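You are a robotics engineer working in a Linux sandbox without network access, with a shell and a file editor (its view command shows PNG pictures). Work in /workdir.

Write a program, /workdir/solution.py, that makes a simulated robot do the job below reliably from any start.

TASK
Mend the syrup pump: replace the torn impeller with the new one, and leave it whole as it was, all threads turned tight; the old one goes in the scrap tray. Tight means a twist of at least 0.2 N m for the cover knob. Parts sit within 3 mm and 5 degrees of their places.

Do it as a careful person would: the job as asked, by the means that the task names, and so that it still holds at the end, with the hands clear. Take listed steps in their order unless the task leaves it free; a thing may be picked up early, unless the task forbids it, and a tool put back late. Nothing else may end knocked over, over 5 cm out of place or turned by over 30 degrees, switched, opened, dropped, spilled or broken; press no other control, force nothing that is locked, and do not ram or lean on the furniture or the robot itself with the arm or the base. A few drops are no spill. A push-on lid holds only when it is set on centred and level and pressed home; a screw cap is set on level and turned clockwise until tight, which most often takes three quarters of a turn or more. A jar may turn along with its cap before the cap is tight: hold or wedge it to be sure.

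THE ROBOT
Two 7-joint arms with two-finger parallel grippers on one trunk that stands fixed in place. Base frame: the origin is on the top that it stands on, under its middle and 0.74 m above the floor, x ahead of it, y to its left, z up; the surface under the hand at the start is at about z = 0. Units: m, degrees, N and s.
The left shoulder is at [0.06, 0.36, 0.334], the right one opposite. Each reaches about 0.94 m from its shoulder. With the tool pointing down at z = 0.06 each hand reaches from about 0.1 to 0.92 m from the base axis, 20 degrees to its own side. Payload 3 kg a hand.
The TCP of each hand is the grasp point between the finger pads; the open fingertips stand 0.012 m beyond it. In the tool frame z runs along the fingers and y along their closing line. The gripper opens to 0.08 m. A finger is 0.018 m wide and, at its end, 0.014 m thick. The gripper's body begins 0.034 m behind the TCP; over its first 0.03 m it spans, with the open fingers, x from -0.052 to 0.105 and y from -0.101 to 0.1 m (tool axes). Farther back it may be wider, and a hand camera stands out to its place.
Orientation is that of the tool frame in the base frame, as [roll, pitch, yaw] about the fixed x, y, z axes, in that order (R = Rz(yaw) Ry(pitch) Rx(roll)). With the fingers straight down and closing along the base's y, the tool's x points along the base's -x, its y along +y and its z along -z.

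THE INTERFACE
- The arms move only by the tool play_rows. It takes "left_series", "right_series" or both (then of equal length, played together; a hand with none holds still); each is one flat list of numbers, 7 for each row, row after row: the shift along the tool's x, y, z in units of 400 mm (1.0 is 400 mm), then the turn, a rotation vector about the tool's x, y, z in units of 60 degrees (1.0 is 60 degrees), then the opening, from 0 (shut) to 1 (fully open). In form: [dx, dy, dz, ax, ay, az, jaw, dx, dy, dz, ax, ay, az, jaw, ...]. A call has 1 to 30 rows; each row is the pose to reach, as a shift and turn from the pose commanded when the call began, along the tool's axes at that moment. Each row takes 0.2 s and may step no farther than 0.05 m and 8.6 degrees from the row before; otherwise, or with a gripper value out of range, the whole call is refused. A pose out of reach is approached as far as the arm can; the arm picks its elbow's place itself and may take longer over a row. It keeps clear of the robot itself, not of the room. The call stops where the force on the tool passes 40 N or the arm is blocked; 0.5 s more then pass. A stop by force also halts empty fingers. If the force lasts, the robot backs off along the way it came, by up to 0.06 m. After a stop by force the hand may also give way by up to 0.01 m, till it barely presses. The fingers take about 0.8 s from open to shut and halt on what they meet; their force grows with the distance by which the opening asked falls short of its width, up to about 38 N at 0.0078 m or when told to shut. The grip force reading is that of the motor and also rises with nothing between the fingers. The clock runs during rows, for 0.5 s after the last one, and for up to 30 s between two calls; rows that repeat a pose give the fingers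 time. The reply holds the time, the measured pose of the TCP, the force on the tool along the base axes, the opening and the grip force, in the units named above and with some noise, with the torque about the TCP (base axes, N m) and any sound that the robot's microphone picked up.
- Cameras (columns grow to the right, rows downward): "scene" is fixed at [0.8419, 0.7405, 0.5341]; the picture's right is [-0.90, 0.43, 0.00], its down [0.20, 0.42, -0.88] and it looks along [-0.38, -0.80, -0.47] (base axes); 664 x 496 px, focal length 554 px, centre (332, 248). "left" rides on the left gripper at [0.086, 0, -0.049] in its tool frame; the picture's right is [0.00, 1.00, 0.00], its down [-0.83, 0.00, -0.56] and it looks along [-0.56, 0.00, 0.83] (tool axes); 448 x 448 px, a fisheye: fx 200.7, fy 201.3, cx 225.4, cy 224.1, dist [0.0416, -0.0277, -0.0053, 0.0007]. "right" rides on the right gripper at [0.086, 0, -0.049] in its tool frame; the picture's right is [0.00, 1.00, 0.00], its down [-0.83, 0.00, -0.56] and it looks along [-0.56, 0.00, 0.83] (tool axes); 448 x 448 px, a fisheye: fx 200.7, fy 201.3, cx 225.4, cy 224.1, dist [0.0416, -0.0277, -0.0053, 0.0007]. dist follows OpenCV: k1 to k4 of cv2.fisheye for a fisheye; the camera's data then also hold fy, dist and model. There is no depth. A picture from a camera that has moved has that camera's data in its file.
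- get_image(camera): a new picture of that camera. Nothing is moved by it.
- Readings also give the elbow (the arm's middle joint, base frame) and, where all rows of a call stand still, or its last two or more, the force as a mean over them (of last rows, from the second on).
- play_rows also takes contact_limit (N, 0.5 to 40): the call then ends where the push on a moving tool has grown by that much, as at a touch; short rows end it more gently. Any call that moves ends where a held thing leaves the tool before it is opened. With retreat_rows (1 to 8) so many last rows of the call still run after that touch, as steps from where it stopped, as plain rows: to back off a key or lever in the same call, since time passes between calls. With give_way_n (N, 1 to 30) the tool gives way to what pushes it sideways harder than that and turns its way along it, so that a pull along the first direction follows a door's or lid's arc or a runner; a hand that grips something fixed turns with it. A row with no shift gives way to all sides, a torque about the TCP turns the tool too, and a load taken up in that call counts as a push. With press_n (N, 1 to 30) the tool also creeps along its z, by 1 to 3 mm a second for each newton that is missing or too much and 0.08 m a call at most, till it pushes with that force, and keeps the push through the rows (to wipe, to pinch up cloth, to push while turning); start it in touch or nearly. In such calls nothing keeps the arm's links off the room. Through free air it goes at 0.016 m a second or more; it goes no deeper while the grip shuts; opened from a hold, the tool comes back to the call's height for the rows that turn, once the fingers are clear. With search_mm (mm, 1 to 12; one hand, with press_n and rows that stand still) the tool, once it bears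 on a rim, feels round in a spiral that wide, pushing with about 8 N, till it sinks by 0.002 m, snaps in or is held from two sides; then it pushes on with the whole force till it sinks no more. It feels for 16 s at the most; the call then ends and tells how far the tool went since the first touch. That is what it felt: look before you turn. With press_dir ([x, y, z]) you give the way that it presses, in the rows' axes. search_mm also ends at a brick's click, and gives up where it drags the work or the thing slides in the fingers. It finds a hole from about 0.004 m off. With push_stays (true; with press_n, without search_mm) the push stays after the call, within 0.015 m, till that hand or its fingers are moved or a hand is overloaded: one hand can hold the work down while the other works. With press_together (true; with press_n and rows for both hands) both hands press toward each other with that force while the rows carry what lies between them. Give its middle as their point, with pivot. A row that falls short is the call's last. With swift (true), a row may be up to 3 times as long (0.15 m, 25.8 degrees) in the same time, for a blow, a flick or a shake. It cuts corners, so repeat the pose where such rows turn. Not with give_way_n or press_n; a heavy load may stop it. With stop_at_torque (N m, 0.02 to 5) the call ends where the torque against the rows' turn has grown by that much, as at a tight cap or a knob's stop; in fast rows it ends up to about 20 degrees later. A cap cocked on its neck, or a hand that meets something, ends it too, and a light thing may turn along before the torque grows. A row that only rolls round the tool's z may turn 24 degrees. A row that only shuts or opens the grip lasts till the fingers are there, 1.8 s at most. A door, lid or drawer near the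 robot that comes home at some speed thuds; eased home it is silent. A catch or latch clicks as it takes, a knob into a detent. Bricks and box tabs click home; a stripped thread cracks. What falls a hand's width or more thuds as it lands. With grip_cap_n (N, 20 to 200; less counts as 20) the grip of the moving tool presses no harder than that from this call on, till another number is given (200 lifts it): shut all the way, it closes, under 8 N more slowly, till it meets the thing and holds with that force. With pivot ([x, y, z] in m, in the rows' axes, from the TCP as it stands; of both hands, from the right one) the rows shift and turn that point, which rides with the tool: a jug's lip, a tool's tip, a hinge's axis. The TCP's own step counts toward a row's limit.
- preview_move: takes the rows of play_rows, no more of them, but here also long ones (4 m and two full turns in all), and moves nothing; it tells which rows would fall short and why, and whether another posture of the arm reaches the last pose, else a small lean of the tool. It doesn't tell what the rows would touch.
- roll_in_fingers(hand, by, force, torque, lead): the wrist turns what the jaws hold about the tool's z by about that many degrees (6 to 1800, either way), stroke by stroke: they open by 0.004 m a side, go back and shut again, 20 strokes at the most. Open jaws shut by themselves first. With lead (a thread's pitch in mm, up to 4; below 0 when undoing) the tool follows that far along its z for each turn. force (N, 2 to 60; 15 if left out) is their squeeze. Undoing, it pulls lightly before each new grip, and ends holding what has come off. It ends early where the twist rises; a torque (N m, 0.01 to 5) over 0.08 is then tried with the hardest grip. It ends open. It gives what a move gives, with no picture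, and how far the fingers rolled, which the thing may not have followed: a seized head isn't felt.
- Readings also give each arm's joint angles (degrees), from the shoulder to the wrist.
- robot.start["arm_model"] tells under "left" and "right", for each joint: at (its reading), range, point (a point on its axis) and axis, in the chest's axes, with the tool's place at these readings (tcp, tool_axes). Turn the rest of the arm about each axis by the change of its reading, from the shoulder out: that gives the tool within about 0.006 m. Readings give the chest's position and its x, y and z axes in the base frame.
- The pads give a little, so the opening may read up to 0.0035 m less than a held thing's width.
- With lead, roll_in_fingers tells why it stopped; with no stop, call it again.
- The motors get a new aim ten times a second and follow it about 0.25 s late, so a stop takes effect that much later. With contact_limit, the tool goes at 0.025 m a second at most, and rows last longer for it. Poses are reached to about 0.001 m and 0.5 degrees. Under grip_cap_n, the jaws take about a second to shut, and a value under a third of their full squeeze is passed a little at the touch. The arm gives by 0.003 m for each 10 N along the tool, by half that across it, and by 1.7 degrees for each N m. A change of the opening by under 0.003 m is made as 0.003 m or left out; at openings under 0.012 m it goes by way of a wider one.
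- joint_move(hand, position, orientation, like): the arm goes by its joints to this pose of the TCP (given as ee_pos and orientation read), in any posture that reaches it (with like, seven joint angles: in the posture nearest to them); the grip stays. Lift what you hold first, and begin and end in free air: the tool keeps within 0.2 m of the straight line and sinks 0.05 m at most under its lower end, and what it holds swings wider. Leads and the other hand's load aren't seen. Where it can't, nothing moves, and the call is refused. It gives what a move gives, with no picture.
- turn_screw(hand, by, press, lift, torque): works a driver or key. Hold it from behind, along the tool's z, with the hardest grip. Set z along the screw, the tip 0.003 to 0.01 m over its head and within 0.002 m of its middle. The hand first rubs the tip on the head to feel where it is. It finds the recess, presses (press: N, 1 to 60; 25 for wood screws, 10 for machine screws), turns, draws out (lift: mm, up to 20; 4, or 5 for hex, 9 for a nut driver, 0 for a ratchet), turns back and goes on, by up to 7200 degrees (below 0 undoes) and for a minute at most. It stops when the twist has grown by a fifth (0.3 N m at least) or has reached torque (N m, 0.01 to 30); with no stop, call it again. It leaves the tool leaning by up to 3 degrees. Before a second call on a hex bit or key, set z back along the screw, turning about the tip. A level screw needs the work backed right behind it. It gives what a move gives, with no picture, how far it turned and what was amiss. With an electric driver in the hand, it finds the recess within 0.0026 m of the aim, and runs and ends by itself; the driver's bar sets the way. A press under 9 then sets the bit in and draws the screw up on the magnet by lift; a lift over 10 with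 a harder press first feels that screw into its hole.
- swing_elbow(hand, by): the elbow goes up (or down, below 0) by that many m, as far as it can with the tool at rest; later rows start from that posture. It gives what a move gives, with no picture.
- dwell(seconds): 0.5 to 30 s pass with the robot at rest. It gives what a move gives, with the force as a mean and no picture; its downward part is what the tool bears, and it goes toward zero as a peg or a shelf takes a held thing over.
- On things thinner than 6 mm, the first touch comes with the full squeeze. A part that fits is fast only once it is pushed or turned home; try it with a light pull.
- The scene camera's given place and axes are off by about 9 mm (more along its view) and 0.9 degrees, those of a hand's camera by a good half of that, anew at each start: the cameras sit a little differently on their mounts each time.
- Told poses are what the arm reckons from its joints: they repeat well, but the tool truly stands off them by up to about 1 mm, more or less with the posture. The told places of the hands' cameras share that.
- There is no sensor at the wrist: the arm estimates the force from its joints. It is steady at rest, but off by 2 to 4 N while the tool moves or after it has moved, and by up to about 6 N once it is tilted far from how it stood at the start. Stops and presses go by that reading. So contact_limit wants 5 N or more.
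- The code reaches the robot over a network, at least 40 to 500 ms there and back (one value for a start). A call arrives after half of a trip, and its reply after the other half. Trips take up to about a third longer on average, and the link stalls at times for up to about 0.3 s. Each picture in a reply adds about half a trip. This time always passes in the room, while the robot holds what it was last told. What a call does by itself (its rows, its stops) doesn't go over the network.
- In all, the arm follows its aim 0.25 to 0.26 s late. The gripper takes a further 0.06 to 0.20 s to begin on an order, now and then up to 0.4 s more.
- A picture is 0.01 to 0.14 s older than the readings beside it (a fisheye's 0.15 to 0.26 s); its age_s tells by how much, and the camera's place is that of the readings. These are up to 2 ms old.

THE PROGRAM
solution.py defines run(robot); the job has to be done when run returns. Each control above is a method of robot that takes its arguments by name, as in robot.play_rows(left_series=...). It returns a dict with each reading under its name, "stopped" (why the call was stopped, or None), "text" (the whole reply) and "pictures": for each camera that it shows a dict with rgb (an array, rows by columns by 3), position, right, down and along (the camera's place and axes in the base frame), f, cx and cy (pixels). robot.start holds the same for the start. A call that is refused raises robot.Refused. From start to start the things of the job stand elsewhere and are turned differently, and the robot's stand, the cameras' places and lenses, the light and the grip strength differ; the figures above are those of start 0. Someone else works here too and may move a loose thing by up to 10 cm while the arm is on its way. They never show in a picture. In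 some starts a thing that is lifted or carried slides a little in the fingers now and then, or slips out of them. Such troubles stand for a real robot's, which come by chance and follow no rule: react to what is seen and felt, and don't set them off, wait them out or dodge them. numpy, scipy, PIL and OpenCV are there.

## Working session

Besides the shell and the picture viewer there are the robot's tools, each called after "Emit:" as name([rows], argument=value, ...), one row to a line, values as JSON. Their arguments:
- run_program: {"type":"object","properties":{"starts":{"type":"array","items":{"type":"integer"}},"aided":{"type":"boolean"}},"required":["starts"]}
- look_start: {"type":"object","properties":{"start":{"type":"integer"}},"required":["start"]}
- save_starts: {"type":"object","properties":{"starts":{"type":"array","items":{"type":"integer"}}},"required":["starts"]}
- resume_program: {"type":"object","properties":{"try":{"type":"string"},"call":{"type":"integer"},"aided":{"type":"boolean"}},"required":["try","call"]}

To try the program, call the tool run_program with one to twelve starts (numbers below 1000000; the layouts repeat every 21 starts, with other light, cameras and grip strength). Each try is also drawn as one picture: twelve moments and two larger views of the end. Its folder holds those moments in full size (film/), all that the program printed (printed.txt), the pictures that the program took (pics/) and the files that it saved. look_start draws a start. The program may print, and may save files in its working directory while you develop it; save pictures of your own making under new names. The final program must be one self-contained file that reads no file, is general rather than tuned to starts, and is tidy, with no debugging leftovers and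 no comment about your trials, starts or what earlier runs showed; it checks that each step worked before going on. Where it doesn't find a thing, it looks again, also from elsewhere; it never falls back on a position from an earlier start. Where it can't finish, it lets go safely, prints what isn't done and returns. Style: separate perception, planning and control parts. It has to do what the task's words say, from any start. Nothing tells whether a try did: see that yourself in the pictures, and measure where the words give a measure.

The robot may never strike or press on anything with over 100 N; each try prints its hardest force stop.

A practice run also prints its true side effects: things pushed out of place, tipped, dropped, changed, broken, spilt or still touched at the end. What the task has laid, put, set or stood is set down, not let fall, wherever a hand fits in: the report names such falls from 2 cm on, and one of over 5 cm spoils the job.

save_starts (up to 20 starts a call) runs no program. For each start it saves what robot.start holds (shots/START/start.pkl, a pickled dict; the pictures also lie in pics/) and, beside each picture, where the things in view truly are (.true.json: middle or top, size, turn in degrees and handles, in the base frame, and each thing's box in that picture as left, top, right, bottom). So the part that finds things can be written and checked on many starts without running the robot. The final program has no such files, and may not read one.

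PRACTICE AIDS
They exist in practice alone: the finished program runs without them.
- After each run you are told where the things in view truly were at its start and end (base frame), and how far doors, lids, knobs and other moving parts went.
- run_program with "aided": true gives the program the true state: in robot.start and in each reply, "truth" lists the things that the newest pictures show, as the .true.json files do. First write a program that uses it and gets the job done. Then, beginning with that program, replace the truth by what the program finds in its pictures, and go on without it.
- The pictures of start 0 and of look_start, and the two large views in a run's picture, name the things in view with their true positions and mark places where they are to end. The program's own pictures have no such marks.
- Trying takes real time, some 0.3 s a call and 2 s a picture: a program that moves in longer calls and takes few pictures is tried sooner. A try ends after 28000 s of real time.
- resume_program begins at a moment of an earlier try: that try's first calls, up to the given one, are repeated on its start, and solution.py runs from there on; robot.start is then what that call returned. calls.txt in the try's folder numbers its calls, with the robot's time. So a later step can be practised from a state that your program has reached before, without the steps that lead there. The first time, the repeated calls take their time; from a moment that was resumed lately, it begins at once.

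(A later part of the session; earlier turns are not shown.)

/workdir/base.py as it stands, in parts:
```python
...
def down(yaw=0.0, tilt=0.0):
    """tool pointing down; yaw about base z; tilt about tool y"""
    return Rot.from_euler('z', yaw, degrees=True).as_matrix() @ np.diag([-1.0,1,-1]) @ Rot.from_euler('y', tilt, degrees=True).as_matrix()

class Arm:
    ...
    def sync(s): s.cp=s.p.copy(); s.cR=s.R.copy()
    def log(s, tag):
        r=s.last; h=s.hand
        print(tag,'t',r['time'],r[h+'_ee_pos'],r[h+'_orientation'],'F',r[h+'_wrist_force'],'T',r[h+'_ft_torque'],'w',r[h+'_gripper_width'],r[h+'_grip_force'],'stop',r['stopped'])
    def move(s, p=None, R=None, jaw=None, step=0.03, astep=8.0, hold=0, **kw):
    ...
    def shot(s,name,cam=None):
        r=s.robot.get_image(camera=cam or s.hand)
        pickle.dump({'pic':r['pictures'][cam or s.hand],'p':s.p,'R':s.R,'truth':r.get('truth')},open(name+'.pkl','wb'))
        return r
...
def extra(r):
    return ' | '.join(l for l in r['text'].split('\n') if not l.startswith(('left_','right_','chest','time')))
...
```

Emit:
resume_program(try="runs/009_start0", call=262, aided=true)

```text
start 0: the program crashed; ended at 511 s after 1 calls; force stops 2, the hardest at 45 N; side effects: pump body was pushed out of place; pump knob is still touched; picture: runs/010_start0/film.png
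truly, at the start (base frame, m): new impeller middle [0.418, 0.157, 0.026], turned 37.0 degrees; wear plate middle [0.525, 0.02, 0.096], turned 90.0 degrees; pump cover middle [0.525, 0.02, 0.113], turned 90.0 degrees; cover knob middle [0.525, -0.026, 0.124], turned 90.0 degrees; cover knob middle [0.525, 0.066, 0.124], turned 90.0 degrees; scrap tray top [0.535, 0.3, 0.012], turned 90.0 degrees; scrap tray middle [0.535, 0.3, 0.02], turned 90.0 degrees; stapler arm middle [0.34, 0.659, 0.201], turned to -0.0 degrees (shut 0.0, open 9.0); stapler middle [0.34, 0.66, 0.176], turned -100.0 degrees; tape dispenser middle [0.55, 0.65, 0.196], turned -90.0 degrees; syrup pump middle [0.525, 0.02, 0.062], turned 90.0 degrees; syrup pump board middle [0.535, 0.02, 0.008], turned 90.0 degrees; syrup pump leaflet middle [0.179, 0.063, 0.133], turned 90.0 degrees
truly, at the end (base frame, m): new impeller middle [0.562, -0.024, 0.09], turned -62.0 degrees; wear plate middle [0.562, -0.023, 0.096], turned -2.0 degrees; pump cover middle [0.562, -0.023, 0.113], turned -2.0 degrees; cover knob middle [0.516, -0.022, 0.129], turned 146.0 degrees; cover knob middle [0.681, -0.055, 0.02], turned -166.0 degrees; torn impeller middle [0.535, 0.299, 0.03], turned 90.0 degrees; scrap tray top [0.535, 0.3, 0.012], turned 90.0 degrees; syrup pump middle [0.562, -0.024, 0.062], turned -2.0 degrees; syrup pump board middle [0.535, 0.02, 0.007], turned 90.0 degrees; scrap tray middle [0.535, 0.3, 0.02], turned 90.0 degrees; tape dispenser middle [0.55, 0.65, 0.196], turned -90.0 degrees; syrup pump leaflet middle [0.179, 0.063, 0.133], turned 90.0 degrees
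truly, parts that move: stapler arm turns from 0 (shut) to 9 (open) degrees: -0 at the start, -0 to -0 on the way, -0 at the end
Traceback (most recent call last):
  File "solution.py", line 84, in run
    r=rows(a,spin(p,240,-60,-0.00083,0),stop_at_torque=0.2); a.log('turn'); print(extra(r)); truth(robot,('knob','syrup pump'))
  File "solution.py", line 70, in rows
    r=a.take(a.robot.play_rows(**{a.hand+'_series':[float(x) for x in out]},**kw))
             ~~~~~~~~~~~~~~~~~^^^^^^^^^^^^^^^^^^^^^^^^^^^^^^^^^^^^^^^^^^^^^^^^^^^
Refused: row 1 steps farther than a row can; nothing moved
```

```bash
cd /workdir; grep -v '0.58, -0.1' runs/010_start0/printed.txt | head -34 | cut -c1-220; tail -2 runs/010_start0/calls.txt
```

```text
Traceback (most recent call last):
  File "solution.py", line 84, in run
    r=rows(a,spin(p,240,-60,-0.00083,0),stop_at_torque=0.2); a.log('turn'); print(extra(r)); truth(robot,('knob','syrup pump'))
  File "solution.py", line 70, in rows
    r=a.take(a.robot.play_rows(**{a.hand+'_series':[float(x) for x in out]},**kw))
             ~~~~~~~~~~~~~~~~~^^^^^^^^^^^^^^^^^^^^^^^^^^^^^^^^^^^^^^^^^^^^^^^^^^^
Refused: row 1 steps farther than a row can; nothing moved
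261 509.7 s play_rows
262 510.9 s play_rows
```

```bash
cd /workdir; diff <(tail -68 runs/009_start0/calls.txt) <(tail -68 runs/010_start0/calls.txt) -y -W 70 | grep -v get_image | head -60; ls runs/010_start0 runs/010_start0/film runs/010_start0/pics | head -40; python3 -c "
import cv2; im=cv2.imread('runs/010_start0/film.png'); print(im.shape)"
```

```text
196 419.0 s play_rows			196 419.0 s play_rows
197 421.9 s play_rows			197 421.9 s play_rows
198 425.6 s play_rows			198 425.6 s play_rows
199 427.6 s play_rows			199 427.6 s play_rows
200 428.7 s play_rows			200 428.7 s play_rows
201 432.2 s play_rows			201 432.2 s play_rows
203 434.9 s play_rows			203 434.9 s play_rows
205 437.3 s play_rows			205 437.3 s play_rows
206 438.2 s play_rows			206 438.2 s play_rows
208 440.2 s play_rows			208 440.2 s play_rows
209 441.4 s play_rows			209 441.4 s play_rows
211 443.2 s play_rows			211 443.2 s play_rows
212 444.2 s play_rows			212 444.2 s play_rows
213 445.8 s play_rows			213 445.8 s play_rows
214 447.7 s play_rows			214 447.7 s play_rows
215 448.7 s play_rows			215 448.7 s play_rows
218 452.5 s play_rows			218 452.5 s play_rows
221 453.8 s play_rows			221 453.8 s play_rows
222 454.8 s play_rows			222 454.8 s play_rows
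224 457.0 s play_rows			224 457.0 s play_rows
225 458.2 s play_rows			225 458.2 s play_rows
227 460.0 s play_rows			227 460.0 s play_rows
228 461.1 s play_rows			228 461.1 s play_rows
229 462.7 s play_rows			229 462.7 s play_rows
230 464.8 s play_rows			230 464.8 s play_rows
231 465.8 s play_rows			231 465.8 s play_rows
234 467.3 s play_rows		  |	234 469.0 s play_rows
237 468.6 s play_rows		  |	237 470.3 s play_rows
238 469.6 s play_rows		  |	238 471.2 s play_rows
239 471.1 s play_rows		  |	239 472.8 s play_rows
240 472.4 s play_rows		  |	240 474.1 s play_rows
242 474.3 s play_rows		  |	242 475.9 s play_rows
243 475.4 s play_rows		  |	243 477.1 s play_rows
244 477.1 s play_rows		  |	244 478.6 s play_rows
245 480.1 s play_rows		  |	245 481.6 s play_rows
246 481.0 s play_rows		  |	246 482.5 s play_rows
249 483.4 s play_rows		  |	249 484.8 s play_rows
250 485.1 s play_rows		  |	250 486.4 s play_rows
253 489.4 s play_rows		  |	253 490.8 s play_rows
255 490.2 s play_rows		  |	255 491.6 s play_rows
256 494.0 s play_rows		  |	256 495.9 s play_rows
257 495.1 s play_rows		  |	257 497.4 s play_rows
258 499.3 s play_rows		  |	258 501.6 s play_rows
260 500.2 s play_rows		  |	260 502.4 s play_rows
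261 503.9 s play_rows		  |	261 509.7 s play_rows
262 505.1 s play_rows		  |	262 510.9 s play_rows
runs/010_start0:
calls.txt
film
film.png
printed.txt
solution.py

runs/010_start0/film:
00_419s.png
01_419s.png
02_441s.png
03_441s.png
04_441s.png
05_465s.png
06_465s.png
07_491s.png
08_491s.png
09_491s.png
10_511s.png
11_511s.png
(1000, 1280, 3)ls: cannot access 'runs/010_start0/pics': No such file or directory
```

View /workdir/runs/010_start0/film.png

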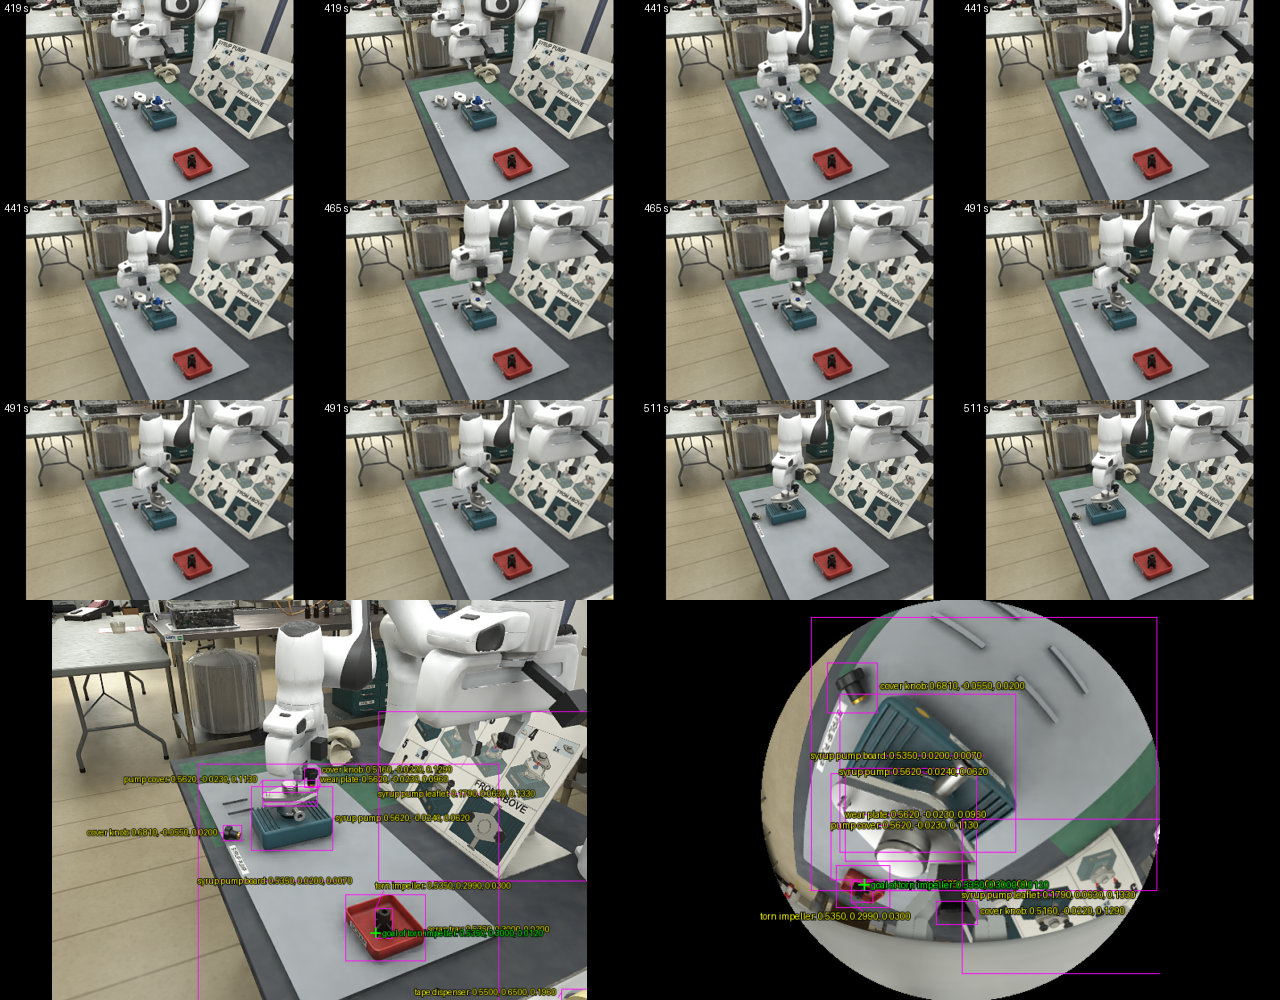

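```bash
cd /workdir
cat > e1.py <<'E'
def T_(robot,cam='scene'):
    r=robot.get_image(camera=cam); return {t['name']:t for t in r['truth'] if 'centre' in t}
def show(r,name):
    for t in r.get('truth') or []:
        if t['name']==name: print('      ',t['centre'],t['yaw'],t['tilt'])
def run(robot):
    b=Arm(robot,'right'); a=Arm(robot,'left')
    T={t['name']:t for t in robot.start['truth'] if 'centre' in t}
    P=np.array(T['wear plate']['centre'])*[1,1,0]
    a.move([0.45,0.38,0.36])
    b.move([0.58,-0.02,0.30],down(0,15),hold=1); b.shot('r0')
    b.move(P+[0.02,0,0.18],down(0,20),hold=1); b.shot('r1')
    b.move(P+[0,0,0.17],down(90),jaw=0.55,hold=1); b.log('m'); b.shot('r2')
    b.move(hold=3); b.log('hold'); b.sync(); b.move(P+[0,0,0.17],down(90)); b.log('corr');  b.sync(); b.move(P+[0,0,0.17],down(90)); b.log('corr')
    b.move(P+[0,0,0.17],down(180),hold=1); b.shot('r3')
    b.move(P+[0,-0.2,0.13],down(90,15),jaw=0.3,hold=1); b.shot('r4')
    b.move([0.5,-0.36,0.28],down(60))
    a.move(P+[0.03,0.15,0.28],down(0,15),hold=1); a.shot('l0')
    a.move(P+[0.02,0,0.18],down(0,20),hold=1); a.shot('l1')
    a.move(P+[0,0,0.17],down(-90),jaw=0.55,hold=1); a.shot('l2')
    a.move(P+[0,0,0.17],down(-180),hold=1); r=a.shot('l3')
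    a.move(P+[0,0.1,0.19],down(-90,15),hold=1); r=a.shot('l4')
    for it in range(3):
        N=np.array([t for t in r['truth'] if t['name']=='new impeller'][0]['centre'])*[1,1,0]
        a.move(N+[0,0,0.17],down(-90)); a.move(N+[0,0,0.08],hold=1); r=a.shot('n%d'%it); show(r,'new impeller')
        N2=np.array([t for t in r['truth'] if t['name']=='new impeller'][0]['centre'])*[1,1,0]
        if np.linalg.norm(N2-N)<0.003: break
    a.move(N+[0,0,0.040],step=0.01,hold=1); a.move(jaw=0); a.log('shut')
    for k,q in enumerate([N+[0,0,0.08],N+[0,0,0.19],P+[0,0,0.19],P+[0,0.15,0.19],P+[0,0.15,0.06]]):
        r=a.move(q); a.log('carry'); print('   ',extra(r)); r=a.shot('c%d'%k); show(r,'new impeller')
E
cat base.py e1.py > solution.py
```

```text
(no output)
```

Emit:
run_program(starts=[1,2,5,6,8,13,14,16], aided=true)

```text
start 1: the program ran to its end; ended at 51 s after 40 calls; force stops 0; side effects: pump impeller is still touched; picture: runs/011_start1/film.png
truly, at the start (base frame, m): new impeller middle [0.398, 0.136, 0.026], turned 39.0 degrees; wear plate middle [0.525, 0.02, 0.096], turned 90.0 degrees; pump cover middle [0.525, 0.02, 0.113], turned 90.0 degrees; cover knob middle [0.525, -0.026, 0.124], turned 90.0 degrees; cover knob middle [0.525, 0.066, 0.124], turned 90.0 degrees; scrap tray top [0.535, 0.3, 0.012], turned 90.0 degrees; scrap tray middle [0.535, 0.3, 0.02], turned 90.0 degrees; stapler middle [0.34, 0.66, 0.176], turned -100.0 degrees; stapler arm middle [0.34, 0.659, 0.201], turned to -0.0 degrees (shut 0.0, open 9.0); tape dispenser middle [0.55, 0.65, 0.196], turned -90.0 degrees; syrup pump leaflet middle [0.199, 0.067, 0.133], turned 101.0 degrees; syrup pump middle [0.525, 0.02, 0.062], turned 90.0 degrees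; syrup pump board middle [0.535, 0.02, 0.008], turned 90.0 degrees
truly, at the end (base frame, m): new impeller middle [0.525, 0.17, 0.046], turned 39.0 degrees; wear plate middle [0.525, 0.02, 0.096], turned 90.0 degrees; pump cover middle [0.525, 0.02, 0.113], turned 90.0 degrees; cover knob middle [0.525, -0.026, 0.124], turned 90.0 degrees; scrap tray top [0.535, 0.3, 0.012], turned 90.0 degrees; scrap tray middle [0.535, 0.3, 0.02], turned 90.0 degrees; syrup pump middle [0.525, 0.02, 0.062], turned 90.0 degrees; syrup pump board middle [0.535, 0.02, 0.008], turned 90.0 degrees; syrup pump leaflet middle [0.199, 0.067, 0.133], turned 101.0 degrees; cheesecloth middle [0.27, -0.409, 0.028], its own corners [[0.286, -0.39, 0.009], [0.327, -0.301, 0.005], [0.294, -0.473, 0.03], [0.23, -0.557, 0.001]], 21% lying open
truly, parts that move: stapler arm turns from 0 (shut) to 9 (open) degrees: -0 at the start, -0 to -0 on the way, -0 at the end
m t 8.7 [0.5247, 0.02, 0.1702] [-180.0, 0.2, -90.0] F [1.0, 0.2, -0.7] T [-0.04, 0.12, -0.06] w 0.0439 0.0 stop None
hold t 10.3 [0.5247, 0.0201, 0.1701] [-180.0, 0.2, -90.1] F [1.1, 0.2, -0.5] T [-0.05, 0.12, -0.06] w 0.0439 0.1 stop None
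corr t 11.1 [0.5257, 0.0201, 0.1701] [179.9, -0.3, -90.1] F [0.9, 0.4, -0.4] T [-0.1, 0.1, -0.03] w 0.0439 0.0 stop None
corr t 11.9 [0.5246, 0.0197, 0.1698] [180.0, 0.2, -89.6] F [0.7, 0.1, -0.7] T [-0.01, 0.07, -0.01] w 0.0439 0.1 stop None
       [0.398, 0.136, 0.026] 39.0 0
shut t 42.7 [0.3982, 0.1359, 0.04] [179.9, -0.1, 90.1] F [0.4, 0.4, -2.1] T [0.0, 0.04, 0.08] w 0.0164 35.1 stop None
carry t 43.7 [0.3972, 0.1358, 0.0799] [179.9, -0.2, 90.2] F [0.8, -1.0, -1.6] T [0.18, 0.12, 0.01] w 0.0163 34.9 stop None
    left joints allow a turn about the tool's z of: [200.0, -180.0]
       [0.398, 0.136, 0.066] 39.0 0
carry t 45.5 [0.3971, 0.1368, 0.1909] [179.9, -0.1, 90.2] F [-1.1, -1.0, -1.6] T [0.09, -0.09, 0.03] w 0.0164 35.0 stop None
    left joints allow a turn about the tool's z of: [150.0, -220.0]
       [0.397, 0.137, 0.177] 39.0 0
carry t 47.5 [0.5249, 0.02, 0.1901] [179.9, -0.2, 90.1] F [-1.3, -0.3, -2.6] T [-0.05, -0.04, -0.04] w 0.0164 34.3 stop None
    left joints allow a turn about the tool's z of: [190.0, -170.0]
       [0.525, 0.02, 0.176] 39.0 0
carry t 49.4 [0.5247, 0.1703, 0.1901] [179.8, -0.2, 90.2] F [0.5, -0.7, -2.4] T [0.14, 0.09, 0.18] w 0.0164 35.8 stop None
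    left joints allow a turn about the tool's z of: [140.0, -180.0]
       [0.525, 0.17, 0.176] 39.0 0
carry t 51.2 [0.5249, 0.1699, 0.0597] [179.8, -0.2, 90.1] F [-1.2, -1.4, -1.0] T [0.17, -0.08, 0.05] w 0.0163 35.3 stop None
    left joints allow a turn about the tool's z of: [180.0, -230.0]
       [0.525, 0.17, 0.046] 39.0 0

start 2: the program ran to its end; ended at 49 s after 40 calls; force stops 0; side effects: pump impeller is still touched; picture: runs/011_start2/film.png
truly, at the start (base frame, m): new impeller middle [0.409, 0.25, 0.026], turned 173.0 degrees; wear plate middle [0.525, 0.02, 0.096], turned 90.0 degrees; pump cover middle [0.525, 0.02, 0.113], turned 90.0 degrees; cover knob middle [0.525, -0.026, 0.124], turned 90.0 degrees; cover knob middle [0.525, 0.066, 0.124], turned 90.0 degrees; scrap tray top [0.535, 0.3, 0.012], turned 90.0 degrees; tape dispenser middle [0.55, 0.65, 0.196], turned -90.0 degrees; stapler arm middle [0.34, 0.659, 0.201], turned to -0.0 degrees (shut 0.0, open 9.0); stapler middle [0.34, 0.66, 0.176], turned -100.0 degrees; scrap tray middle [0.535, 0.3, 0.02], turned 90.0 degrees; syrup pump middle [0.525, 0.02, 0.062], turned 90.0 degrees; syrup pump board middle [0.535, 0.02, 0.008], turned 90.0 degrees
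truly, at the end (base frame, m): new impeller middle [0.525, 0.171, 0.046], turned 180.0 degrees; wear plate middle [0.525, 0.02, 0.096], turned 90.0 degrees; pump cover middle [0.525, 0.02, 0.113], turned 90.0 degrees; cover knob middle [0.525, -0.026, 0.124], turned 90.0 degrees; cover knob middle [0.525, 0.066, 0.124], turned 90.0 degrees; scrap tray middle [0.535, 0.3, 0.02], turned 90.0 degrees; syrup pump middle [0.525, 0.02, 0.062], turned 90.0 degrees; syrup pump board middle [0.535, 0.02, 0.008], turned 90.0 degrees; syrup pump leaflet middle [0.212, 0.049, 0.133], turned 82.0 degrees; cheesecloth middle [0.27, -0.409, 0.028], its own corners [[0.286, -0.39, 0.009], [0.327, -0.301, 0.005], [0.294, -0.473, 0.03], [0.23, -0.557, 0.001]], 21% lying open
truly, parts that move: stapler arm turns from 0 (shut) to 9 (open) degrees: -0 at the start, -0 to -0 on the way, -0 at the end
m t 8.1 [0.5248, 0.0201, 0.1703] [179.9, -0.2, -89.9] F [0.4, -1.4, -1.8] T [0.28, -0.01, -0.01] w 0.044 0.0 stop None
hold t 9.5 [0.5247, 0.0201, 0.1701] [179.8, -0.2, -90.0] F [0.4, -1.4, -1.7] T [0.27, -0.03, -0.01] w 0.044 0.1 stop None
corr t 10.3 [0.5246, 0.0199, 0.17] [-179.7, 0.0, -90.0] F [0.0, -0.4, -0.9] T [0.19, -0.02, 0.17] w 0.044 0.2 stop None
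corr t 11.1 [0.5257, 0.0204, 0.1699] [-180.0, 0.5, -90.0] F [-0.7, -1.3, 0.3] T [0.12, -0.02, -0.01] w 0.044 0.1 stop None
       [0.409, 0.25, 0.026] 173.0 0
shut t 40.7 [0.4093, 0.25, 0.04] [-179.8, 0.0, 89.9] F [0.8, -2.2, -1.1] T [0.24, -0.15, -0.12] w 0.0124 41.8 stop None
carry t 41.7 [0.4089, 0.2502, 0.0803] [-179.8, 0.0, 89.9] F [-0.5, -2.2, -0.6] T [0.28, -0.26, -0.21] w 0.0124 41.4 stop None
    left joints allow a turn about the tool's z of: [180.0, -190.0]
       [0.409, 0.251, 0.066] 180.0 0
carry t 43.2 [0.409, 0.2497, 0.1902] [-179.8, 0.0, 89.9] F [0.4, -0.2, -1.5] T [-0.07, -0.25, -0.27] w 0.012 41.8 stop None
    left joints allow a turn about the tool's z of: [140.0, -230.0]
       [0.409, 0.25, 0.176] 180.0 0
carry t 45.6 [0.5255, 0.0204, 0.1896] [-179.9, -0.1, 89.9] F [0.5, -2.3, -1.4] T [0.11, -0.27, -0.15] w 0.0124 42.2 stop None
    left joints allow a turn about the tool's z of: [190.0, -170.0]
       [0.525, 0.021, 0.176] 180.0 0
carry t 47.5 [0.5248, 0.1699, 0.1895] [-179.9, 0.0, 89.9] F [0.3, -2.3, 0.2] T [0.21, -0.21, -0.23] w 0.0124 41.9 stop None
    left joints allow a turn about the tool's z of: [180.0, -180.0]
       [0.525, 0.171, 0.176] 180.0 0
carry t 49.1 [0.5253, 0.1705, 0.0599] [-180.0, 0.0, 89.9] F [3.0, -0.2, 1.4] T [-0.07, 0.06, -0.26] w 0.0124 42.4 stop None
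    left joints allow a turn about the tool's z of: [180.0, -230.0]
       [0.525, 0.171, 0.046] 180.0 0

start 5: the program ran to its end; ended at 51 s after 40 calls; force stops 0; side effects: pump impeller is still touched; picture: runs/011_start5/film.png
truly, at the start (base frame, m): new impeller middle [0.561, 0.172, 0.026], turned -45.0 degrees; wear plate middle [0.525, 0.02, 0.096], turned 90.0 degrees; pump cover middle [0.525, 0.02, 0.113], turned 90.0 degrees; cover knob middle [0.525, -0.026, 0.124], turned 90.0 degrees; cover knob middle [0.525, 0.066, 0.124], turned 90.0 degrees; scrap tray top [0.535, 0.3, 0.012], turned 90.0 degrees; syrup pump middle [0.525, 0.02, 0.062], turned 90.0 degrees; scrap tray middle [0.535, 0.3, 0.02], turned 90.0 degrees; syrup pump board middle [0.535, 0.02, 0.008], turned 90.0 degrees; tape dispenser middle [0.55, 0.65, 0.196], turned -90.0 degrees; syrup pump leaflet middle [0.205, 0.003, 0.133], turned 84.0 degrees; stapler middle [0.34, 0.66, 0.176], turned -100.0 degrees
truly, at the end (base frame, m): new impeller middle [0.525, 0.169, 0.046], turned -46.0 degrees; wear plate middle [0.525, 0.02, 0.096], turned 90.0 degrees; pump cover middle [0.525, 0.02, 0.113], turned 90.0 degrees; cover knob middle [0.525, -0.026, 0.124], turned 90.0 degrees; cover knob middle [0.525, 0.066, 0.124], turned 90.0 degrees; scrap tray top [0.535, 0.3, 0.012], turned 90.0 degrees; scrap tray middle [0.535, 0.3, 0.02], turned 90.0 degrees; syrup pump middle [0.525, 0.02, 0.062], turned 90.0 degrees; syrup pump board middle [0.535, 0.02, 0.008], turned 90.0 degrees; hold-down bar middle [0.549, 0.12, -0.2], turned 90.0 degrees; cloth pan board middle [0.383, 0.12, -0.216], turned 90.0 degrees; cheesecloth middle [0.27,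 -0.409, 0.028], its own corners [[0.286, -0.391, 0.009], [0.327, -0.301, 0.005], [0.294, -0.474, 0.03], [0.23, -0.557, 0.001]], 21% lying open; syrup pump leaflet middle [0.205, 0.003, 0.133], turned 84.0 degrees
m t 8.5 [0.5246, 0.02, 0.1703] [179.9, -0.1, -90.0] F [2.0, 0.2, -0.6] T [-0.06, 0.2, 0.1] w 0.044 0.0 stop None
hold t 10.1 [0.5246, 0.0201, 0.1703] [179.9, -0.1, -90.0] F [2.1, 0.2, -0.4] T [-0.05, 0.2, 0.09] w 0.044 0.1 stop None
corr t 11.0 [0.5253, 0.0194, 0.1692] [179.9, -0.1, -90.0] F [3.0, 0.8, -0.4] T [-0.11, 0.23, 0.04] w 0.044 0.0 stop None
corr t 11.8 [0.5248, 0.0209, 0.1702] [-179.8, 0.4, -90.0] F [0.8, 3.0, -2.5] T [-0.28, 0.04, 0.03] w 0.044 0.1 stop None
       [0.561, 0.172, 0.026] -45.0 0
shut t 42.6 [0.5608, 0.1723, 0.04] [179.9, 0.0, 90.0] F [1.0, -1.9, 2.5] T [-0.04, 0.14, 0.1] w 0.0162 49.5 stop None
carry t 43.6 [0.5602, 0.1725, 0.0802] [179.9, 0.0, 90.0] F [1.6, -1.9, -0.4] T [0.29, 0.11, -0.08] w 0.0162 48.7 stop None
    left joints allow a turn about the tool's z of: [180.0, -230.0]
       [0.56, 0.172, 0.066] -45.0 0
carry t 45.2 [0.5602, 0.1725, 0.1904] [179.9, 0.0, 90.0] F [1.0, -0.5, -0.2] T [-0.16, 0.03, -0.2] w 0.016 48.8 stop None
    left joints allow a turn about the tool's z of: [180.0, -190.0]
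       [0.56, 0.172, 0.176] -45.0 0
carry t 47.2 [0.5246, 0.0205, 0.1897] [179.9, -0.1, 90.0] F [1.1, -1.4, 0.3] T [0.04, 0.24, 0.08] w 0.016 49.3 stop None
    left joints allow a turn about the tool's z of: [190.0, -170.0]
       [0.525, 0.02, 0.176] -46.0 0
carry t 49.0 [0.5244, 0.1703, 0.1896] [179.9, 0.0, 90.0] F [1.1, -0.6, 0.2] T [-0.04, -0.17, 0.08] w 0.0163 49.1 stop None
    left joints allow a turn about the tool's z of: [140.0, -180.0]
       [0.525, 0.17, 0.175] -46.0 0
carry t 50.8 [0.5248, 0.1697, 0.0595] [179.9, 0.0, 90.0] F [1.0, -1.7, 0.4] T [0.12, -0.06, 0.14] w 0.0162 49.4 stop None
    left joints allow a turn about the tool's z of: [180.0, -230.0]
       [0.525, 0.169, 0.046] -46.0 0

start 6: the program ran to its end; ended at 54 s after 40 calls; force stops 0; side effects: pump impeller is still touched; picture: runs/011_start6/film.png
truly, at the start (base frame, m): new impeller middle [0.426, 0.162, 0.026], turned -69.0 degrees; wear plate middle [0.525, 0.02, 0.096], turned 90.0 degrees; pump cover middle [0.525, 0.02, 0.113], turned 90.0 degrees; cover knob middle [0.525, -0.026, 0.124], turned 90.0 degrees; cover knob middle [0.525, 0.066, 0.124], turned 90.0 degrees; scrap tray top [0.535, 0.3, 0.012], turned 90.0 degrees; scrap tray middle [0.535, 0.3, 0.02], turned 90.0 degrees; tape dispenser middle [0.55, 0.65, 0.196], turned -90.0 degrees; syrup pump middle [0.525, 0.02, 0.062], turned 90.0 degrees; syrup pump board middle [0.535, 0.02, 0.008], turned 90.0 degrees; stapler middle [0.34, 0.66, 0.176], turned -100.0 degrees
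truly, at the end (base frame, m): new impeller middle [0.525, 0.17, 0.046], turned -60.0 degrees; wear plate middle [0.525, 0.02, 0.096], turned 90.0 degrees; pump cover middle [0.525, 0.02, 0.113], turned 90.0 degrees; cover knob middle [0.525, -0.026, 0.124], turned 90.0 degrees; scrap tray top [0.535, 0.3, 0.012], turned 90.0 degrees; scrap tray middle [0.535, 0.3, 0.02], turned 90.0 degrees; syrup pump middle [0.525, 0.02, 0.062], turned 90.0 degrees; syrup pump board middle [0.535, 0.02, 0.008], turned 90.0 degrees; syrup pump leaflet middle [0.206, 0.101, 0.133], turned 87.0 degrees; cheesecloth middle [0.27, -0.409, 0.028], its own corners [[0.286, -0.39, 0.009], [0.327, -0.301, 0.005], [0.294, -0.473, 0.03], [0.23, -0.557, 0.001]], 21% lying open
m t 8.6 [0.5247, 0.0204, 0.1702] [-180.0, -0.1, -89.8] F [-0.3, -0.7, -0.6] T [-0.05, -0.14, 0.12] w 0.044 0.1 stop None
hold t 10.4 [0.5247, 0.0204, 0.1701] [-180.0, -0.1, -89.9] F [-0.3, -0.7, -0.7] T [-0.03, -0.13, 0.13] w 0.044 0.0 stop None
corr t 11.3 [0.5247, 0.0204, 0.1701] [-180.0, -0.1, -89.9] F [-0.3, -0.7, -0.6] T [-0.04, -0.14, 0.11] w 0.044 0.0 stop None
corr t 12.2 [0.5255, 0.02, 0.1701] [-180.0, -0.1, -89.9] F [-0.2, -0.7, -0.8] T [-0.11, -0.16, 0.05] w 0.044 0.1 stop None
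       [0.426, 0.162, 0.026] -69.0 0
shut t 44.3 [0.4257, 0.1619, 0.0405] [179.9, 0.0, 89.9] F [0.2, -0.1, 1.6] T [0.13, -0.21, 0.05] w 0.0152 46.2 stop None
carry t 45.4 [0.4256, 0.1621, 0.0801] [180.0, 0.0, 89.9] F [0.4, 0.0, -1.1] T [0.04, 0.08, -0.02] w 0.0156 46.5 stop None
    left joints allow a turn about the tool's z of: [190.0, -230.0]
       [0.426, 0.162, 0.065] -60.0 0
carry t 47.1 [0.426, 0.1617, 0.1905] [-180.0, 0.0, 89.8] F [-0.9, -1.0, -1.4] T [0.25, -0.14, -0.14] w 0.0152 46.4 stop None
    left joints allow a turn about the tool's z of: [140.0, -220.0]
       [0.426, 0.162, 0.176] -60.0 0
carry t 49.3 [0.5247, 0.0195, 0.1901] [-180.0, 0.0, 89.9] F [-0.2, -1.2, -1.0] T [0.25, -0.01, -0.05] w 0.0152 46.2 stop None
    left joints allow a turn about the tool's z of: [190.0, -170.0]
       [0.524, 0.02, 0.176] -60.0 0
carry t 51.3 [0.5244, 0.1708, 0.19] [179.9, 0.1, 89.9] F [-0.8, 0.6, 0.1] T [-0.01, -0.16, -0.23] w 0.0156 46.2 stop None
    left joints allow a turn about the tool's z of: [140.0, -180.0]
       [0.525, 0.17, 0.176] -60.0 1
carry t 53.3 [0.5244, 0.1696, 0.0604] [179.9, 0.0, 89.8] F [0.5, 0.5, 0.0] T [0.16, -0.03, -0.06] w 0.0152 45.7 stop None
    left joints allow a turn about the tool's z of: [180.0, -230.0]
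       [0.525, 0.17, 0.045] -60.0 1

start 8: the program ran to its end; ended at 63 s after 43 calls; force stops 1, the hardest at 63 N; side effects: pump impeller is still touched; picture: runs/011_start8/film.png
truly, at the start (base frame, m): new impeller middle [0.403, 0.097, 0.026], turned -2.0 degrees; wear plate middle [0.475, -0.03, 0.096], turned 90.0 degrees; pump cover middle [0.475, -0.03, 0.113], turned 90.0 degrees; cover knob middle [0.475, -0.076, 0.124], turned 90.0 degrees; cover knob middle [0.475, 0.016, 0.124], turned 90.0 degrees; scrap tray top [0.485, 0.25, 0.012], turned 90.0 degrees; tape dispenser middle [0.5, 0.6, 0.196], turned -90.0 degrees; scrap tray middle [0.485, 0.25, 0.02], turned 90.0 degrees; syrup pump middle [0.475, -0.03, 0.062], turned 90.0 degrees; syrup pump board middle [0.485, -0.03, 0.008], turned 90.0 degrees
truly, at the end (base frame, m): new impeller middle [0.474, 0.119, 0.045], turned 16.0 degrees; wear plate middle [0.477, -0.029, 0.096], turned 89.0 degrees; pump cover middle [0.477, -0.029, 0.113], turned 89.0 degrees; cover knob middle [0.475, -0.075, 0.124], turned 89.0 degrees; cover knob middle [0.478, 0.017, 0.124], turned 89.0 degrees; scrap tray top [0.485, 0.25, 0.012], turned 90.0 degrees; scrap tray middle [0.485, 0.25, 0.02], turned 90.0 degrees; syrup pump middle [0.477, -0.029, 0.062], turned 89.0 degrees; syrup pump board middle [0.485, -0.03, 0.008], turned 90.0 degrees; syrup pump leaflet middle [0.165, -0.032, 0.133], turned 89.0 degrees; cheesecloth middle [0.22, -0.459, 0.028], its own corners [[0.236, -0.44, 0.009], [0.277, -0.351, 0.005], [0.244, -0.523, 0.03], [0.18, -0.607, 0.001]], 21% lying open
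m t 10.0 [0.4745, -0.0302, 0.1701] [179.9, 0.2, -89.9] F [0.9, 1.6, 0.8] T [0.07, -0.04, -0.03] w 0.0439 0.0 stop None
hold t 12.1 [0.4745, -0.0302, 0.17] [179.8, 0.2, -89.9] F [0.9, 1.7, 0.9] T [0.08, -0.04, -0.01] w 0.0439 0.0 stop None
corr t 13.1 [0.4758, -0.0297, 0.1699] [-179.7, 0.0, -89.9] F [0.5, 0.7, 0.5] T [0.08, -0.07, -0.05] w 0.0439 0.0 stop None
corr t 14.1 [0.4744, -0.0302, 0.1699] [179.7, -0.2, -90.4] F [0.8, 0.1, 0.3] T [0.27, -0.03, -0.07] w 0.0439 0.1 stop None
       [0.373, 0.042, 0.026] 19.0 0
       [0.373, 0.042, 0.026] 19.0 0
shut t 53.0 [0.3713, 0.0444, 0.0402] [179.2, 0.6, 90.5] F [-3.1, 2.1, 0.6] T [-0.02, -0.22, 0.33] w 0.0149 44.1 stop None
carry t 54.2 [0.3701, 0.0454, 0.0754] [-179.1, 0.0, 91.0] F [-4.5, 5.1, -6.0] T [-0.02, 0.15, 0.37] w 0.0149 43.7 stop None
    left joints allow a turn about the tool's z of: [210.0, -210.0] | stops so far: 1, the hardest at 63 N
       [0.37, 0.044, 0.061] 18.0 1
carry t 56.2 [0.3733, 0.0423, 0.19] [-179.8, -0.2, 90.0] F [0.2, 0.4, -0.4] T [0.04, -0.14, -0.06] w 0.0149 43.4 stop None
    left joints allow a turn about the tool's z of: [160.0, -200.0] | stops so far: 1, the hardest at 63 N
       [0.373, 0.04, 0.176] 17.0 1
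carry t 58.4 [0.4754, -0.0302, 0.1885] [-179.8, -0.2, 90.0] F [-0.4, 0.0, 0.3] T [-0.03, 0.08, 0.09] w 0.0149 43.9 stop None
    left joints allow a turn about the tool's z of: [200.0, -160.0] | stops so far: 1, the hardest at 63 N
       [0.476, -0.031, 0.175] 17.0 1
carry t 60.5 [0.4756, 0.12, 0.1894] [-179.9, -0.2, 90.0] F [-0.8, -1.7, -0.7] T [0.29, -0.19, 0.02] w 0.0149 44.2 stop None
    left joints allow a turn about the tool's z of: [150.0, -170.0] | stops so far: 1, the hardest at 63 N
       [0.476, 0.119, 0.175] 17.0 1
carry t 62.7 [0.474, 0.1201, 0.059] [-179.9, -0.2, 90.0] F [0.3, -0.8, 0.8] T [0.17, 0.09, 0.11] w 0.0149 43.6 stop None
    left joints allow a turn about the tool's z of: [190.0, -220.0] | stops so far: 1, the hardest at 63 N
       [0.474, 0.119, 0.045] 16.0 1

start 13: the program ran to its end; ended at 65 s after 40 calls; force stops 0; side effects: pump impeller is still touched; picture: runs/011_start13/film.png
truly, at the start (base frame, m): new impeller middle [0.391, 0.191, 0.026], turned -67.0 degrees; wear plate middle [0.525, 0.02, 0.096], turned 90.0 degrees; pump cover middle [0.525, 0.02, 0.113], turned 90.0 degrees; cover knob middle [0.525, -0.026, 0.124], turned 90.0 degrees; cover knob middle [0.525, 0.066, 0.124], turned 90.0 degrees; scrap tray top [0.535, 0.3, 0.012], turned 90.0 degrees; tape dispenser middle [0.55, 0.65, 0.196], turned -90.0 degrees; scrap tray middle [0.535, 0.3, 0.02], turned 90.0 degrees; stapler arm middle [0.34, 0.659, 0.201], turned to -0.0 degrees (shut 0.0, open 9.0); stapler middle [0.34, 0.66, 0.176], turned -100.0 degrees; syrup pump middle [0.525, 0.02, 0.062], turned 90.0 degrees; syrup pump board middle [0.535, 0.02, 0.008], turned 90.0 degrees
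truly, at the end (base frame, m): new impeller middle [0.525, 0.17, 0.046], turned -60.0 degrees; wear plate middle [0.525, 0.02, 0.096], turned 90.0 degrees; pump cover middle [0.525, 0.02, 0.113], turned 90.0 degrees; cover knob middle [0.525, -0.026, 0.124], turned 90.0 degrees; cover knob middle [0.525, 0.066, 0.124], turned 90.0 degrees; scrap tray top [0.535, 0.3, 0.012], turned 90.0 degrees; scrap tray middle [0.535, 0.3, 0.02], turned 90.0 degrees; syrup pump middle [0.525, 0.02, 0.062], turned 90.0 degrees; syrup pump board middle [0.535, 0.02, 0.008], turned 90.0 degrees; hold-down bar middle [0.548, 0.12, -0.2], turned 90.0 degrees; cloth pan board middle [0.382, 0.12, -0.216], turned 90.0 degrees; cheesecloth middle [0.27, -0.409, 0.028], its own corners [[0.286, -0.39, 0.009], [0.327, -0.301, 0.005], [0.294, -0.473, 0.03], [0.23, -0.557, 0.001]], 21% lying open; syrup pump leaflet middle [0.189, 0.041, 0.133], turned 85.0 degrees
truly, parts that move: stapler arm turns from 0 (shut) to 9 (open) degrees: -0 at the start, -0 to -0 on the way, -0 at the end
m t 10.3 [0.5252, 0.0201, 0.1696] [180.0, -0.1, -89.9] F [-1.3, 0.8, -1.5] T [-0.08, -0.15, 0.04] w 0.044 0.0 stop None
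hold t 12.6 [0.5252, 0.0201, 0.1695] [180.0, -0.1, -90.0] F [-1.4, 0.8, -1.5] T [-0.08, -0.17, 0.04] w 0.044 0.1 stop None
corr t 13.7 [0.5254, 0.02, 0.1707] [180.0, -0.1, -90.0] F [-1.1, 0.4, -1.3] T [-0.05, -0.14, 0.05] w 0.044 0.0 stop None
corr t 14.7 [0.5247, 0.0195, 0.1699] [180.0, -0.1, -90.0] F [-1.2, 0.1, -0.7] T [0.0, -0.15, -0.01] w 0.044 0.1 stop None
       [0.391, 0.191, 0.026] -67.0 0
shut t 52.7 [0.3909, 0.1913, 0.04] [180.0, 0.0, 90.1] F [0.3, 1.0, 0.7] T [-0.13, 0.3, -0.08] w 0.0157 45.3 stop None
carry t 54.0 [0.3912, 0.1907, 0.0803] [180.0, 0.0, 90.1] F [2.6, 0.6, 0.0] T [-0.14, 0.51, -0.1] w 0.0155 44.7 stop None
    left joints allow a turn about the tool's z of: [190.0, -180.0]
       [0.391, 0.19, 0.067] -59.0 1
carry t 56.4 [0.3906, 0.1909, 0.1899] [-179.9, 0.0, 90.1] F [1.7, 1.0, -0.5] T [-0.05, 0.43, -0.18] w 0.0158 44.9 stop None
    left joints allow a turn about the tool's z of: [150.0, -220.0]
       [0.391, 0.191, 0.176] -60.0 0
carry t 59.5 [0.5251, 0.0199, 0.19] [180.0, -0.1, 90.1] F [1.3, 1.3, 2.0] T [-0.08, 0.27, 0.05] w 0.0157 45.1 stop None
    left joints allow a turn about the tool's z of: [190.0, -170.0]
       [0.525, 0.02, 0.176] -60.0 1
carry t 62.0 [0.5246, 0.1702, 0.1904] [180.0, 0.0, 90.1] F [1.4, -0.4, 1.0] T [0.04, 0.4, -0.03] w 0.0156 44.8 stop None
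    left joints allow a turn about the tool's z of: [180.0, -180.0]
       [0.525, 0.169, 0.176] -60.0 2
carry t 64.5 [0.525, 0.1702, 0.0603] [179.9, 0.0, 90.1] F [0.9, 0.4, -0.5] T [-0.2, 0.38, -0.05] w 0.0156 45.3 stop None
    left joints allow a turn about the tool's z of: [180.0, -230.0]
       [0.525, 0.17, 0.046] -60.0 1

start 14: the program ran to its end; ended at 56 s after 40 calls; force stops 0; side effects: pump impeller is still touched; picture: runs/011_start14/film.png
truly, at the start (base frame, m): new impeller middle [0.476, 0.18, 0.026], turned 157.0 degrees; wear plate middle [0.525, 0.02, 0.096], turned 90.0 degrees; pump cover middle [0.525, 0.02, 0.113], turned 90.0 degrees; cover knob middle [0.525, -0.026, 0.124], turned 90.0 degrees; cover knob middle [0.525, 0.066, 0.124], turned 90.0 degrees; scrap tray top [0.535, 0.3, 0.012], turned 90.0 degrees; syrup pump middle [0.525, 0.02, 0.062], turned 90.0 degrees; syrup pump board middle [0.535, 0.02, 0.008], turned 90.0 degrees; scrap tray middle [0.535, 0.3, 0.02], turned 90.0 degrees; syrup pump leaflet middle [0.218, 0.065, 0.133], turned 83.0 degrees; tape dispenser middle [0.55, 0.65, 0.196], turned -90.0 degrees; stapler arm middle [0.34, 0.658, 0.201], turned to -0.0 degrees (shut 0.0, open 9.0)
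truly, at the end (base frame, m): new impeller middle [0.525, 0.17, 0.045], turned 157.0 degrees; wear plate middle [0.525, 0.02, 0.096], turned 90.0 degrees; pump cover middle [0.525, 0.02, 0.113], turned 90.0 degrees; cover knob middle [0.525, -0.026, 0.124], turned 90.0 degrees; cover knob middle [0.525, 0.066, 0.124], turned 90.0 degrees; scrap tray top [0.535, 0.3, 0.012], turned 90.0 degrees; scrap tray middle [0.535, 0.3, 0.02], turned 90.0 degrees; syrup pump middle [0.525, 0.02, 0.062], turned 90.0 degrees; syrup pump board middle [0.535, 0.02, 0.008], turned 90.0 degrees; cloth pan board middle [0.383, 0.12, -0.216], turned 90.0 degrees; syrup pump leaflet middle [0.218, 0.065, 0.133], turned 83.0 degrees; cheesecloth middle [0.27, -0.409, 0.028], its own corners [[0.286, -0.391, 0.009], [0.327, -0.301, 0.005], [0.294, -0.474, 0.03], [0.23, -0.557, 0.001]], 21% lying open; ginger gift bottle middle [0.51, 0.2, -0.32], turned 45.0 degrees
truly, parts that move: stapler arm turns from 0 (shut) to 9 (open) degrees: -0 at the start, -0 to -0 on the way, -0 at the end
m t 9.0 [0.5253, 0.0202, 0.17] [-179.9, -0.1, -89.9] F [-0.3, 1.2, 1.1] T [-0.19, 0.09, -0.18] w 0.0439 0.0 stop None
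hold t 10.8 [0.5252, 0.0202, 0.1699] [-179.9, -0.1, -90.0] F [-0.3, 1.2, 1.1] T [-0.18, 0.08, -0.17] w 0.0439 0.1 stop None
corr t 11.8 [0.5252, 0.0202, 0.1698] [-179.9, -0.1, -90.0] F [-0.2, 1.2, 1.1] T [-0.18, 0.1, -0.17] w 0.0439 0.0 stop None
corr t 12.7 [0.5246, 0.0193, 0.17] [179.7, 0.2, -90.0] F [-0.7, 1.2, 0.8] T [-0.14, 0.04, -0.15] w 0.0439 0.2 stop None
       [0.476, 0.18, 0.026] 157.0 0
shut t 46.4 [0.4761, 0.1801, 0.0405] [179.7, 0.0, 89.9] F [0.2, 0.9, 0.0] T [0.0, -0.01, 0.19] w 0.0156 43.1 stop None
carry t 47.6 [0.476, 0.1809, 0.0806] [179.8, 0.0, 89.9] F [1.8, 0.9, -0.4] T [-0.09, 0.19, -0.07] w 0.0156 42.4 stop None
    left joints allow a turn about the tool's z of: [190.0, -230.0]
       [0.476, 0.18, 0.066] 157.0 0
carry t 49.4 [0.4754, 0.1803, 0.1903] [179.8, 0.0, 89.9] F [1.0, 2.2, -0.4] T [0.01, 0.04, -0.1] w 0.0153 42.7 stop None
    left joints allow a turn about the tool's z of: [140.0, -190.0]
       [0.475, 0.18, 0.176] 157.0 0
carry t 51.5 [0.5252, 0.0201, 0.1902] [179.8, -0.1, 89.8] F [-1.0, 1.2, 0.0] T [-0.14, -0.05, 0.01] w 0.0153 42.6 stop None
    left joints allow a turn about the tool's z of: [190.0, -170.0]
       [0.525, 0.02, 0.176] 157.0 0
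carry t 53.5 [0.5252, 0.1708, 0.1897] [179.8, 0.0, 89.9] F [0.5, -0.4, 0.0] T [0.1, 0.02, 0.06] w 0.0156 43.0 stop None
    left joints allow a turn about the tool's z of: [140.0, -180.0]
       [0.525, 0.17, 0.175] 157.0 0
carry t 55.6 [0.5261, 0.1698, 0.0604] [179.7, 0.0, 89.8] F [0.2, 2.6, -0.1] T [-0.23, 0.04, 0.14] w 0.0156 43.0 stop None
    left joints allow a turn about the tool's z of: [180.0, -230.0]
       [0.525, 0.17, 0.045] 157.0 0

start 16: the program ran to its end; ended at 58 s after 40 calls; force stops 0; side effects: pump impeller is still touched; picture: runs/011_start16/film.png
truly, at the start (base frame, m): new impeller middle [0.571, 0.119, 0.026], turned -78.0 degrees; wear plate middle [0.525, -0.03, 0.096], turned 90.0 degrees; pump cover middle [0.525, -0.03, 0.113], turned 90.0 degrees; cover knob middle [0.525, -0.076, 0.124], turned 90.0 degrees; cover knob middle [0.525, 0.016, 0.124], turned 90.0 degrees; scrap tray top [0.535, 0.25, 0.012], turned 90.0 degrees; scrap tray middle [0.535, 0.25, 0.02], turned 90.0 degrees; syrup pump middle [0.525, -0.03, 0.062], turned 90.0 degrees; syrup pump board middle [0.535, -0.03, 0.008], turned 90.0 degrees; tape dispenser middle [0.55, 0.6, 0.196], turned -90.0 degrees; syrup pump leaflet middle [0.223, 0.033, 0.133], turned 88.0 degrees; stapler middle [0.34, 0.61, 0.176], turned -100.0 degrees; stapler arm middle [0.34, 0.608, 0.201], turned to -0.0 degrees (shut 0.0, open 9.0)
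truly, at the end (base frame, m): new impeller middle [0.525, 0.12, 0.045], turned -76.0 degrees; wear plate middle [0.525, -0.03, 0.096], turned 90.0 degrees; pump cover middle [0.525, -0.03, 0.113], turned 90.0 degrees; cover knob middle [0.525, -0.076, 0.124], turned 90.0 degrees; cover knob middle [0.525, 0.016, 0.124], turned 90.0 degrees; scrap tray top [0.535, 0.25, 0.012], turned 90.0 degrees; scrap tray middle [0.535, 0.25, 0.02], turned 90.0 degrees; syrup pump middle [0.525, -0.03, 0.062], turned 90.0 degrees; syrup pump board middle [0.535, -0.03, 0.008], turned 90.0 degrees; syrup pump leaflet middle [0.223, 0.033, 0.133], turned 88.0 degrees; cheesecloth middle [0.27, -0.459, 0.028], its own corners [[0.286, -0.441, 0.009], [0.327, -0.351, 0.005], [0.294, -0.524, 0.03], [0.23, -0.607, 0.001]], 21% lying open
truly, parts that move: stapler arm turns from 0 (shut) to 9 (open) degrees: -0 at the start, -0 to -0 on the way, -0 at the end
m t 10.2 [0.5255, -0.0302, 0.1701] [-180.0, 0.0, -90.0] F [1.3, -0.9, -0.3] T [-0.08, 0.28, -0.04] w 0.0439 0.0 stop None
hold t 12.1 [0.5254, -0.0301, 0.17] [-180.0, 0.0, -90.1] F [1.3, -0.9, -0.4] T [-0.07, 0.29, -0.02] w 0.0439 0.2 stop None
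corr t 13.1 [0.5244, -0.0295, 0.1699] [-180.0, 0.0, -90.1] F [1.9, -1.3, -0.2] T [-0.01, 0.25, 0.02] w 0.0439 0.1 stop None
corr t 14.1 [0.5252, -0.0304, 0.17] [-180.0, 0.0, -90.1] F [1.7, -1.3, -0.1] T [0.05, 0.27, 0.04] w 0.0439 0.0 stop None
       [0.571, 0.119, 0.026] -78.0 0
shut t 47.5 [0.5704, 0.1193, 0.0408] [-180.0, 0.1, 90.0] F [0.1, 0.3, 2.4] T [-0.18, 0.0, 0.08] w 0.0131 49.1 stop None
carry t 48.6 [0.5702, 0.1201, 0.0798] [-180.0, 0.1, 90.0] F [-0.4, -0.5, -1.5] T [-0.11, 0.03, -0.04] w 0.013 49.3 stop None
    left joints allow a turn about the tool's z of: [180.0, -220.0]
       [0.571, 0.119, 0.065] -77.0 0
carry t 50.5 [0.5701, 0.12, 0.19] [-180.0, 0.1, 90.0] F [1.0, -1.4, -0.4] T [0.19, 0.1, 0.01] w 0.0133 49.6 stop None
    left joints allow a turn about the tool's z of: [180.0, -180.0]
       [0.57, 0.119, 0.175] -76.0 0
carry t 52.9 [0.5241, -0.0301, 0.1899] [179.9, 0.1, 90.0] F [-1.3, 0.2, -0.7] T [-0.04, -0.09, -0.1] w 0.0133 49.2 stop None
    left joints allow a turn about the tool's z of: [190.0, -170.0]
       [0.524, -0.03, 0.175] -76.0 0
carry t 55.0 [0.524, 0.1205, 0.1898] [179.9, 0.2, 90.0] F [0.2, -0.6, 1.0] T [-0.01, 0.09, -0.09] w 0.0133 49.4 stop None
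    left joints allow a turn about the tool's z of: [180.0, -180.0]
       [0.524, 0.12, 0.175] -76.0 0
carry t 57.1 [0.5243, 0.1199, 0.0597] [179.9, 0.1, 90.0] F [2.1, 0.5, 0.6] T [-0.19, 0.42, 0.06] w 0.0133 49.4 stop None
    left joints allow a turn about the tool's z of: [190.0, -220.0]
       [0.525, 0.12, 0.045] -76.0 0
```

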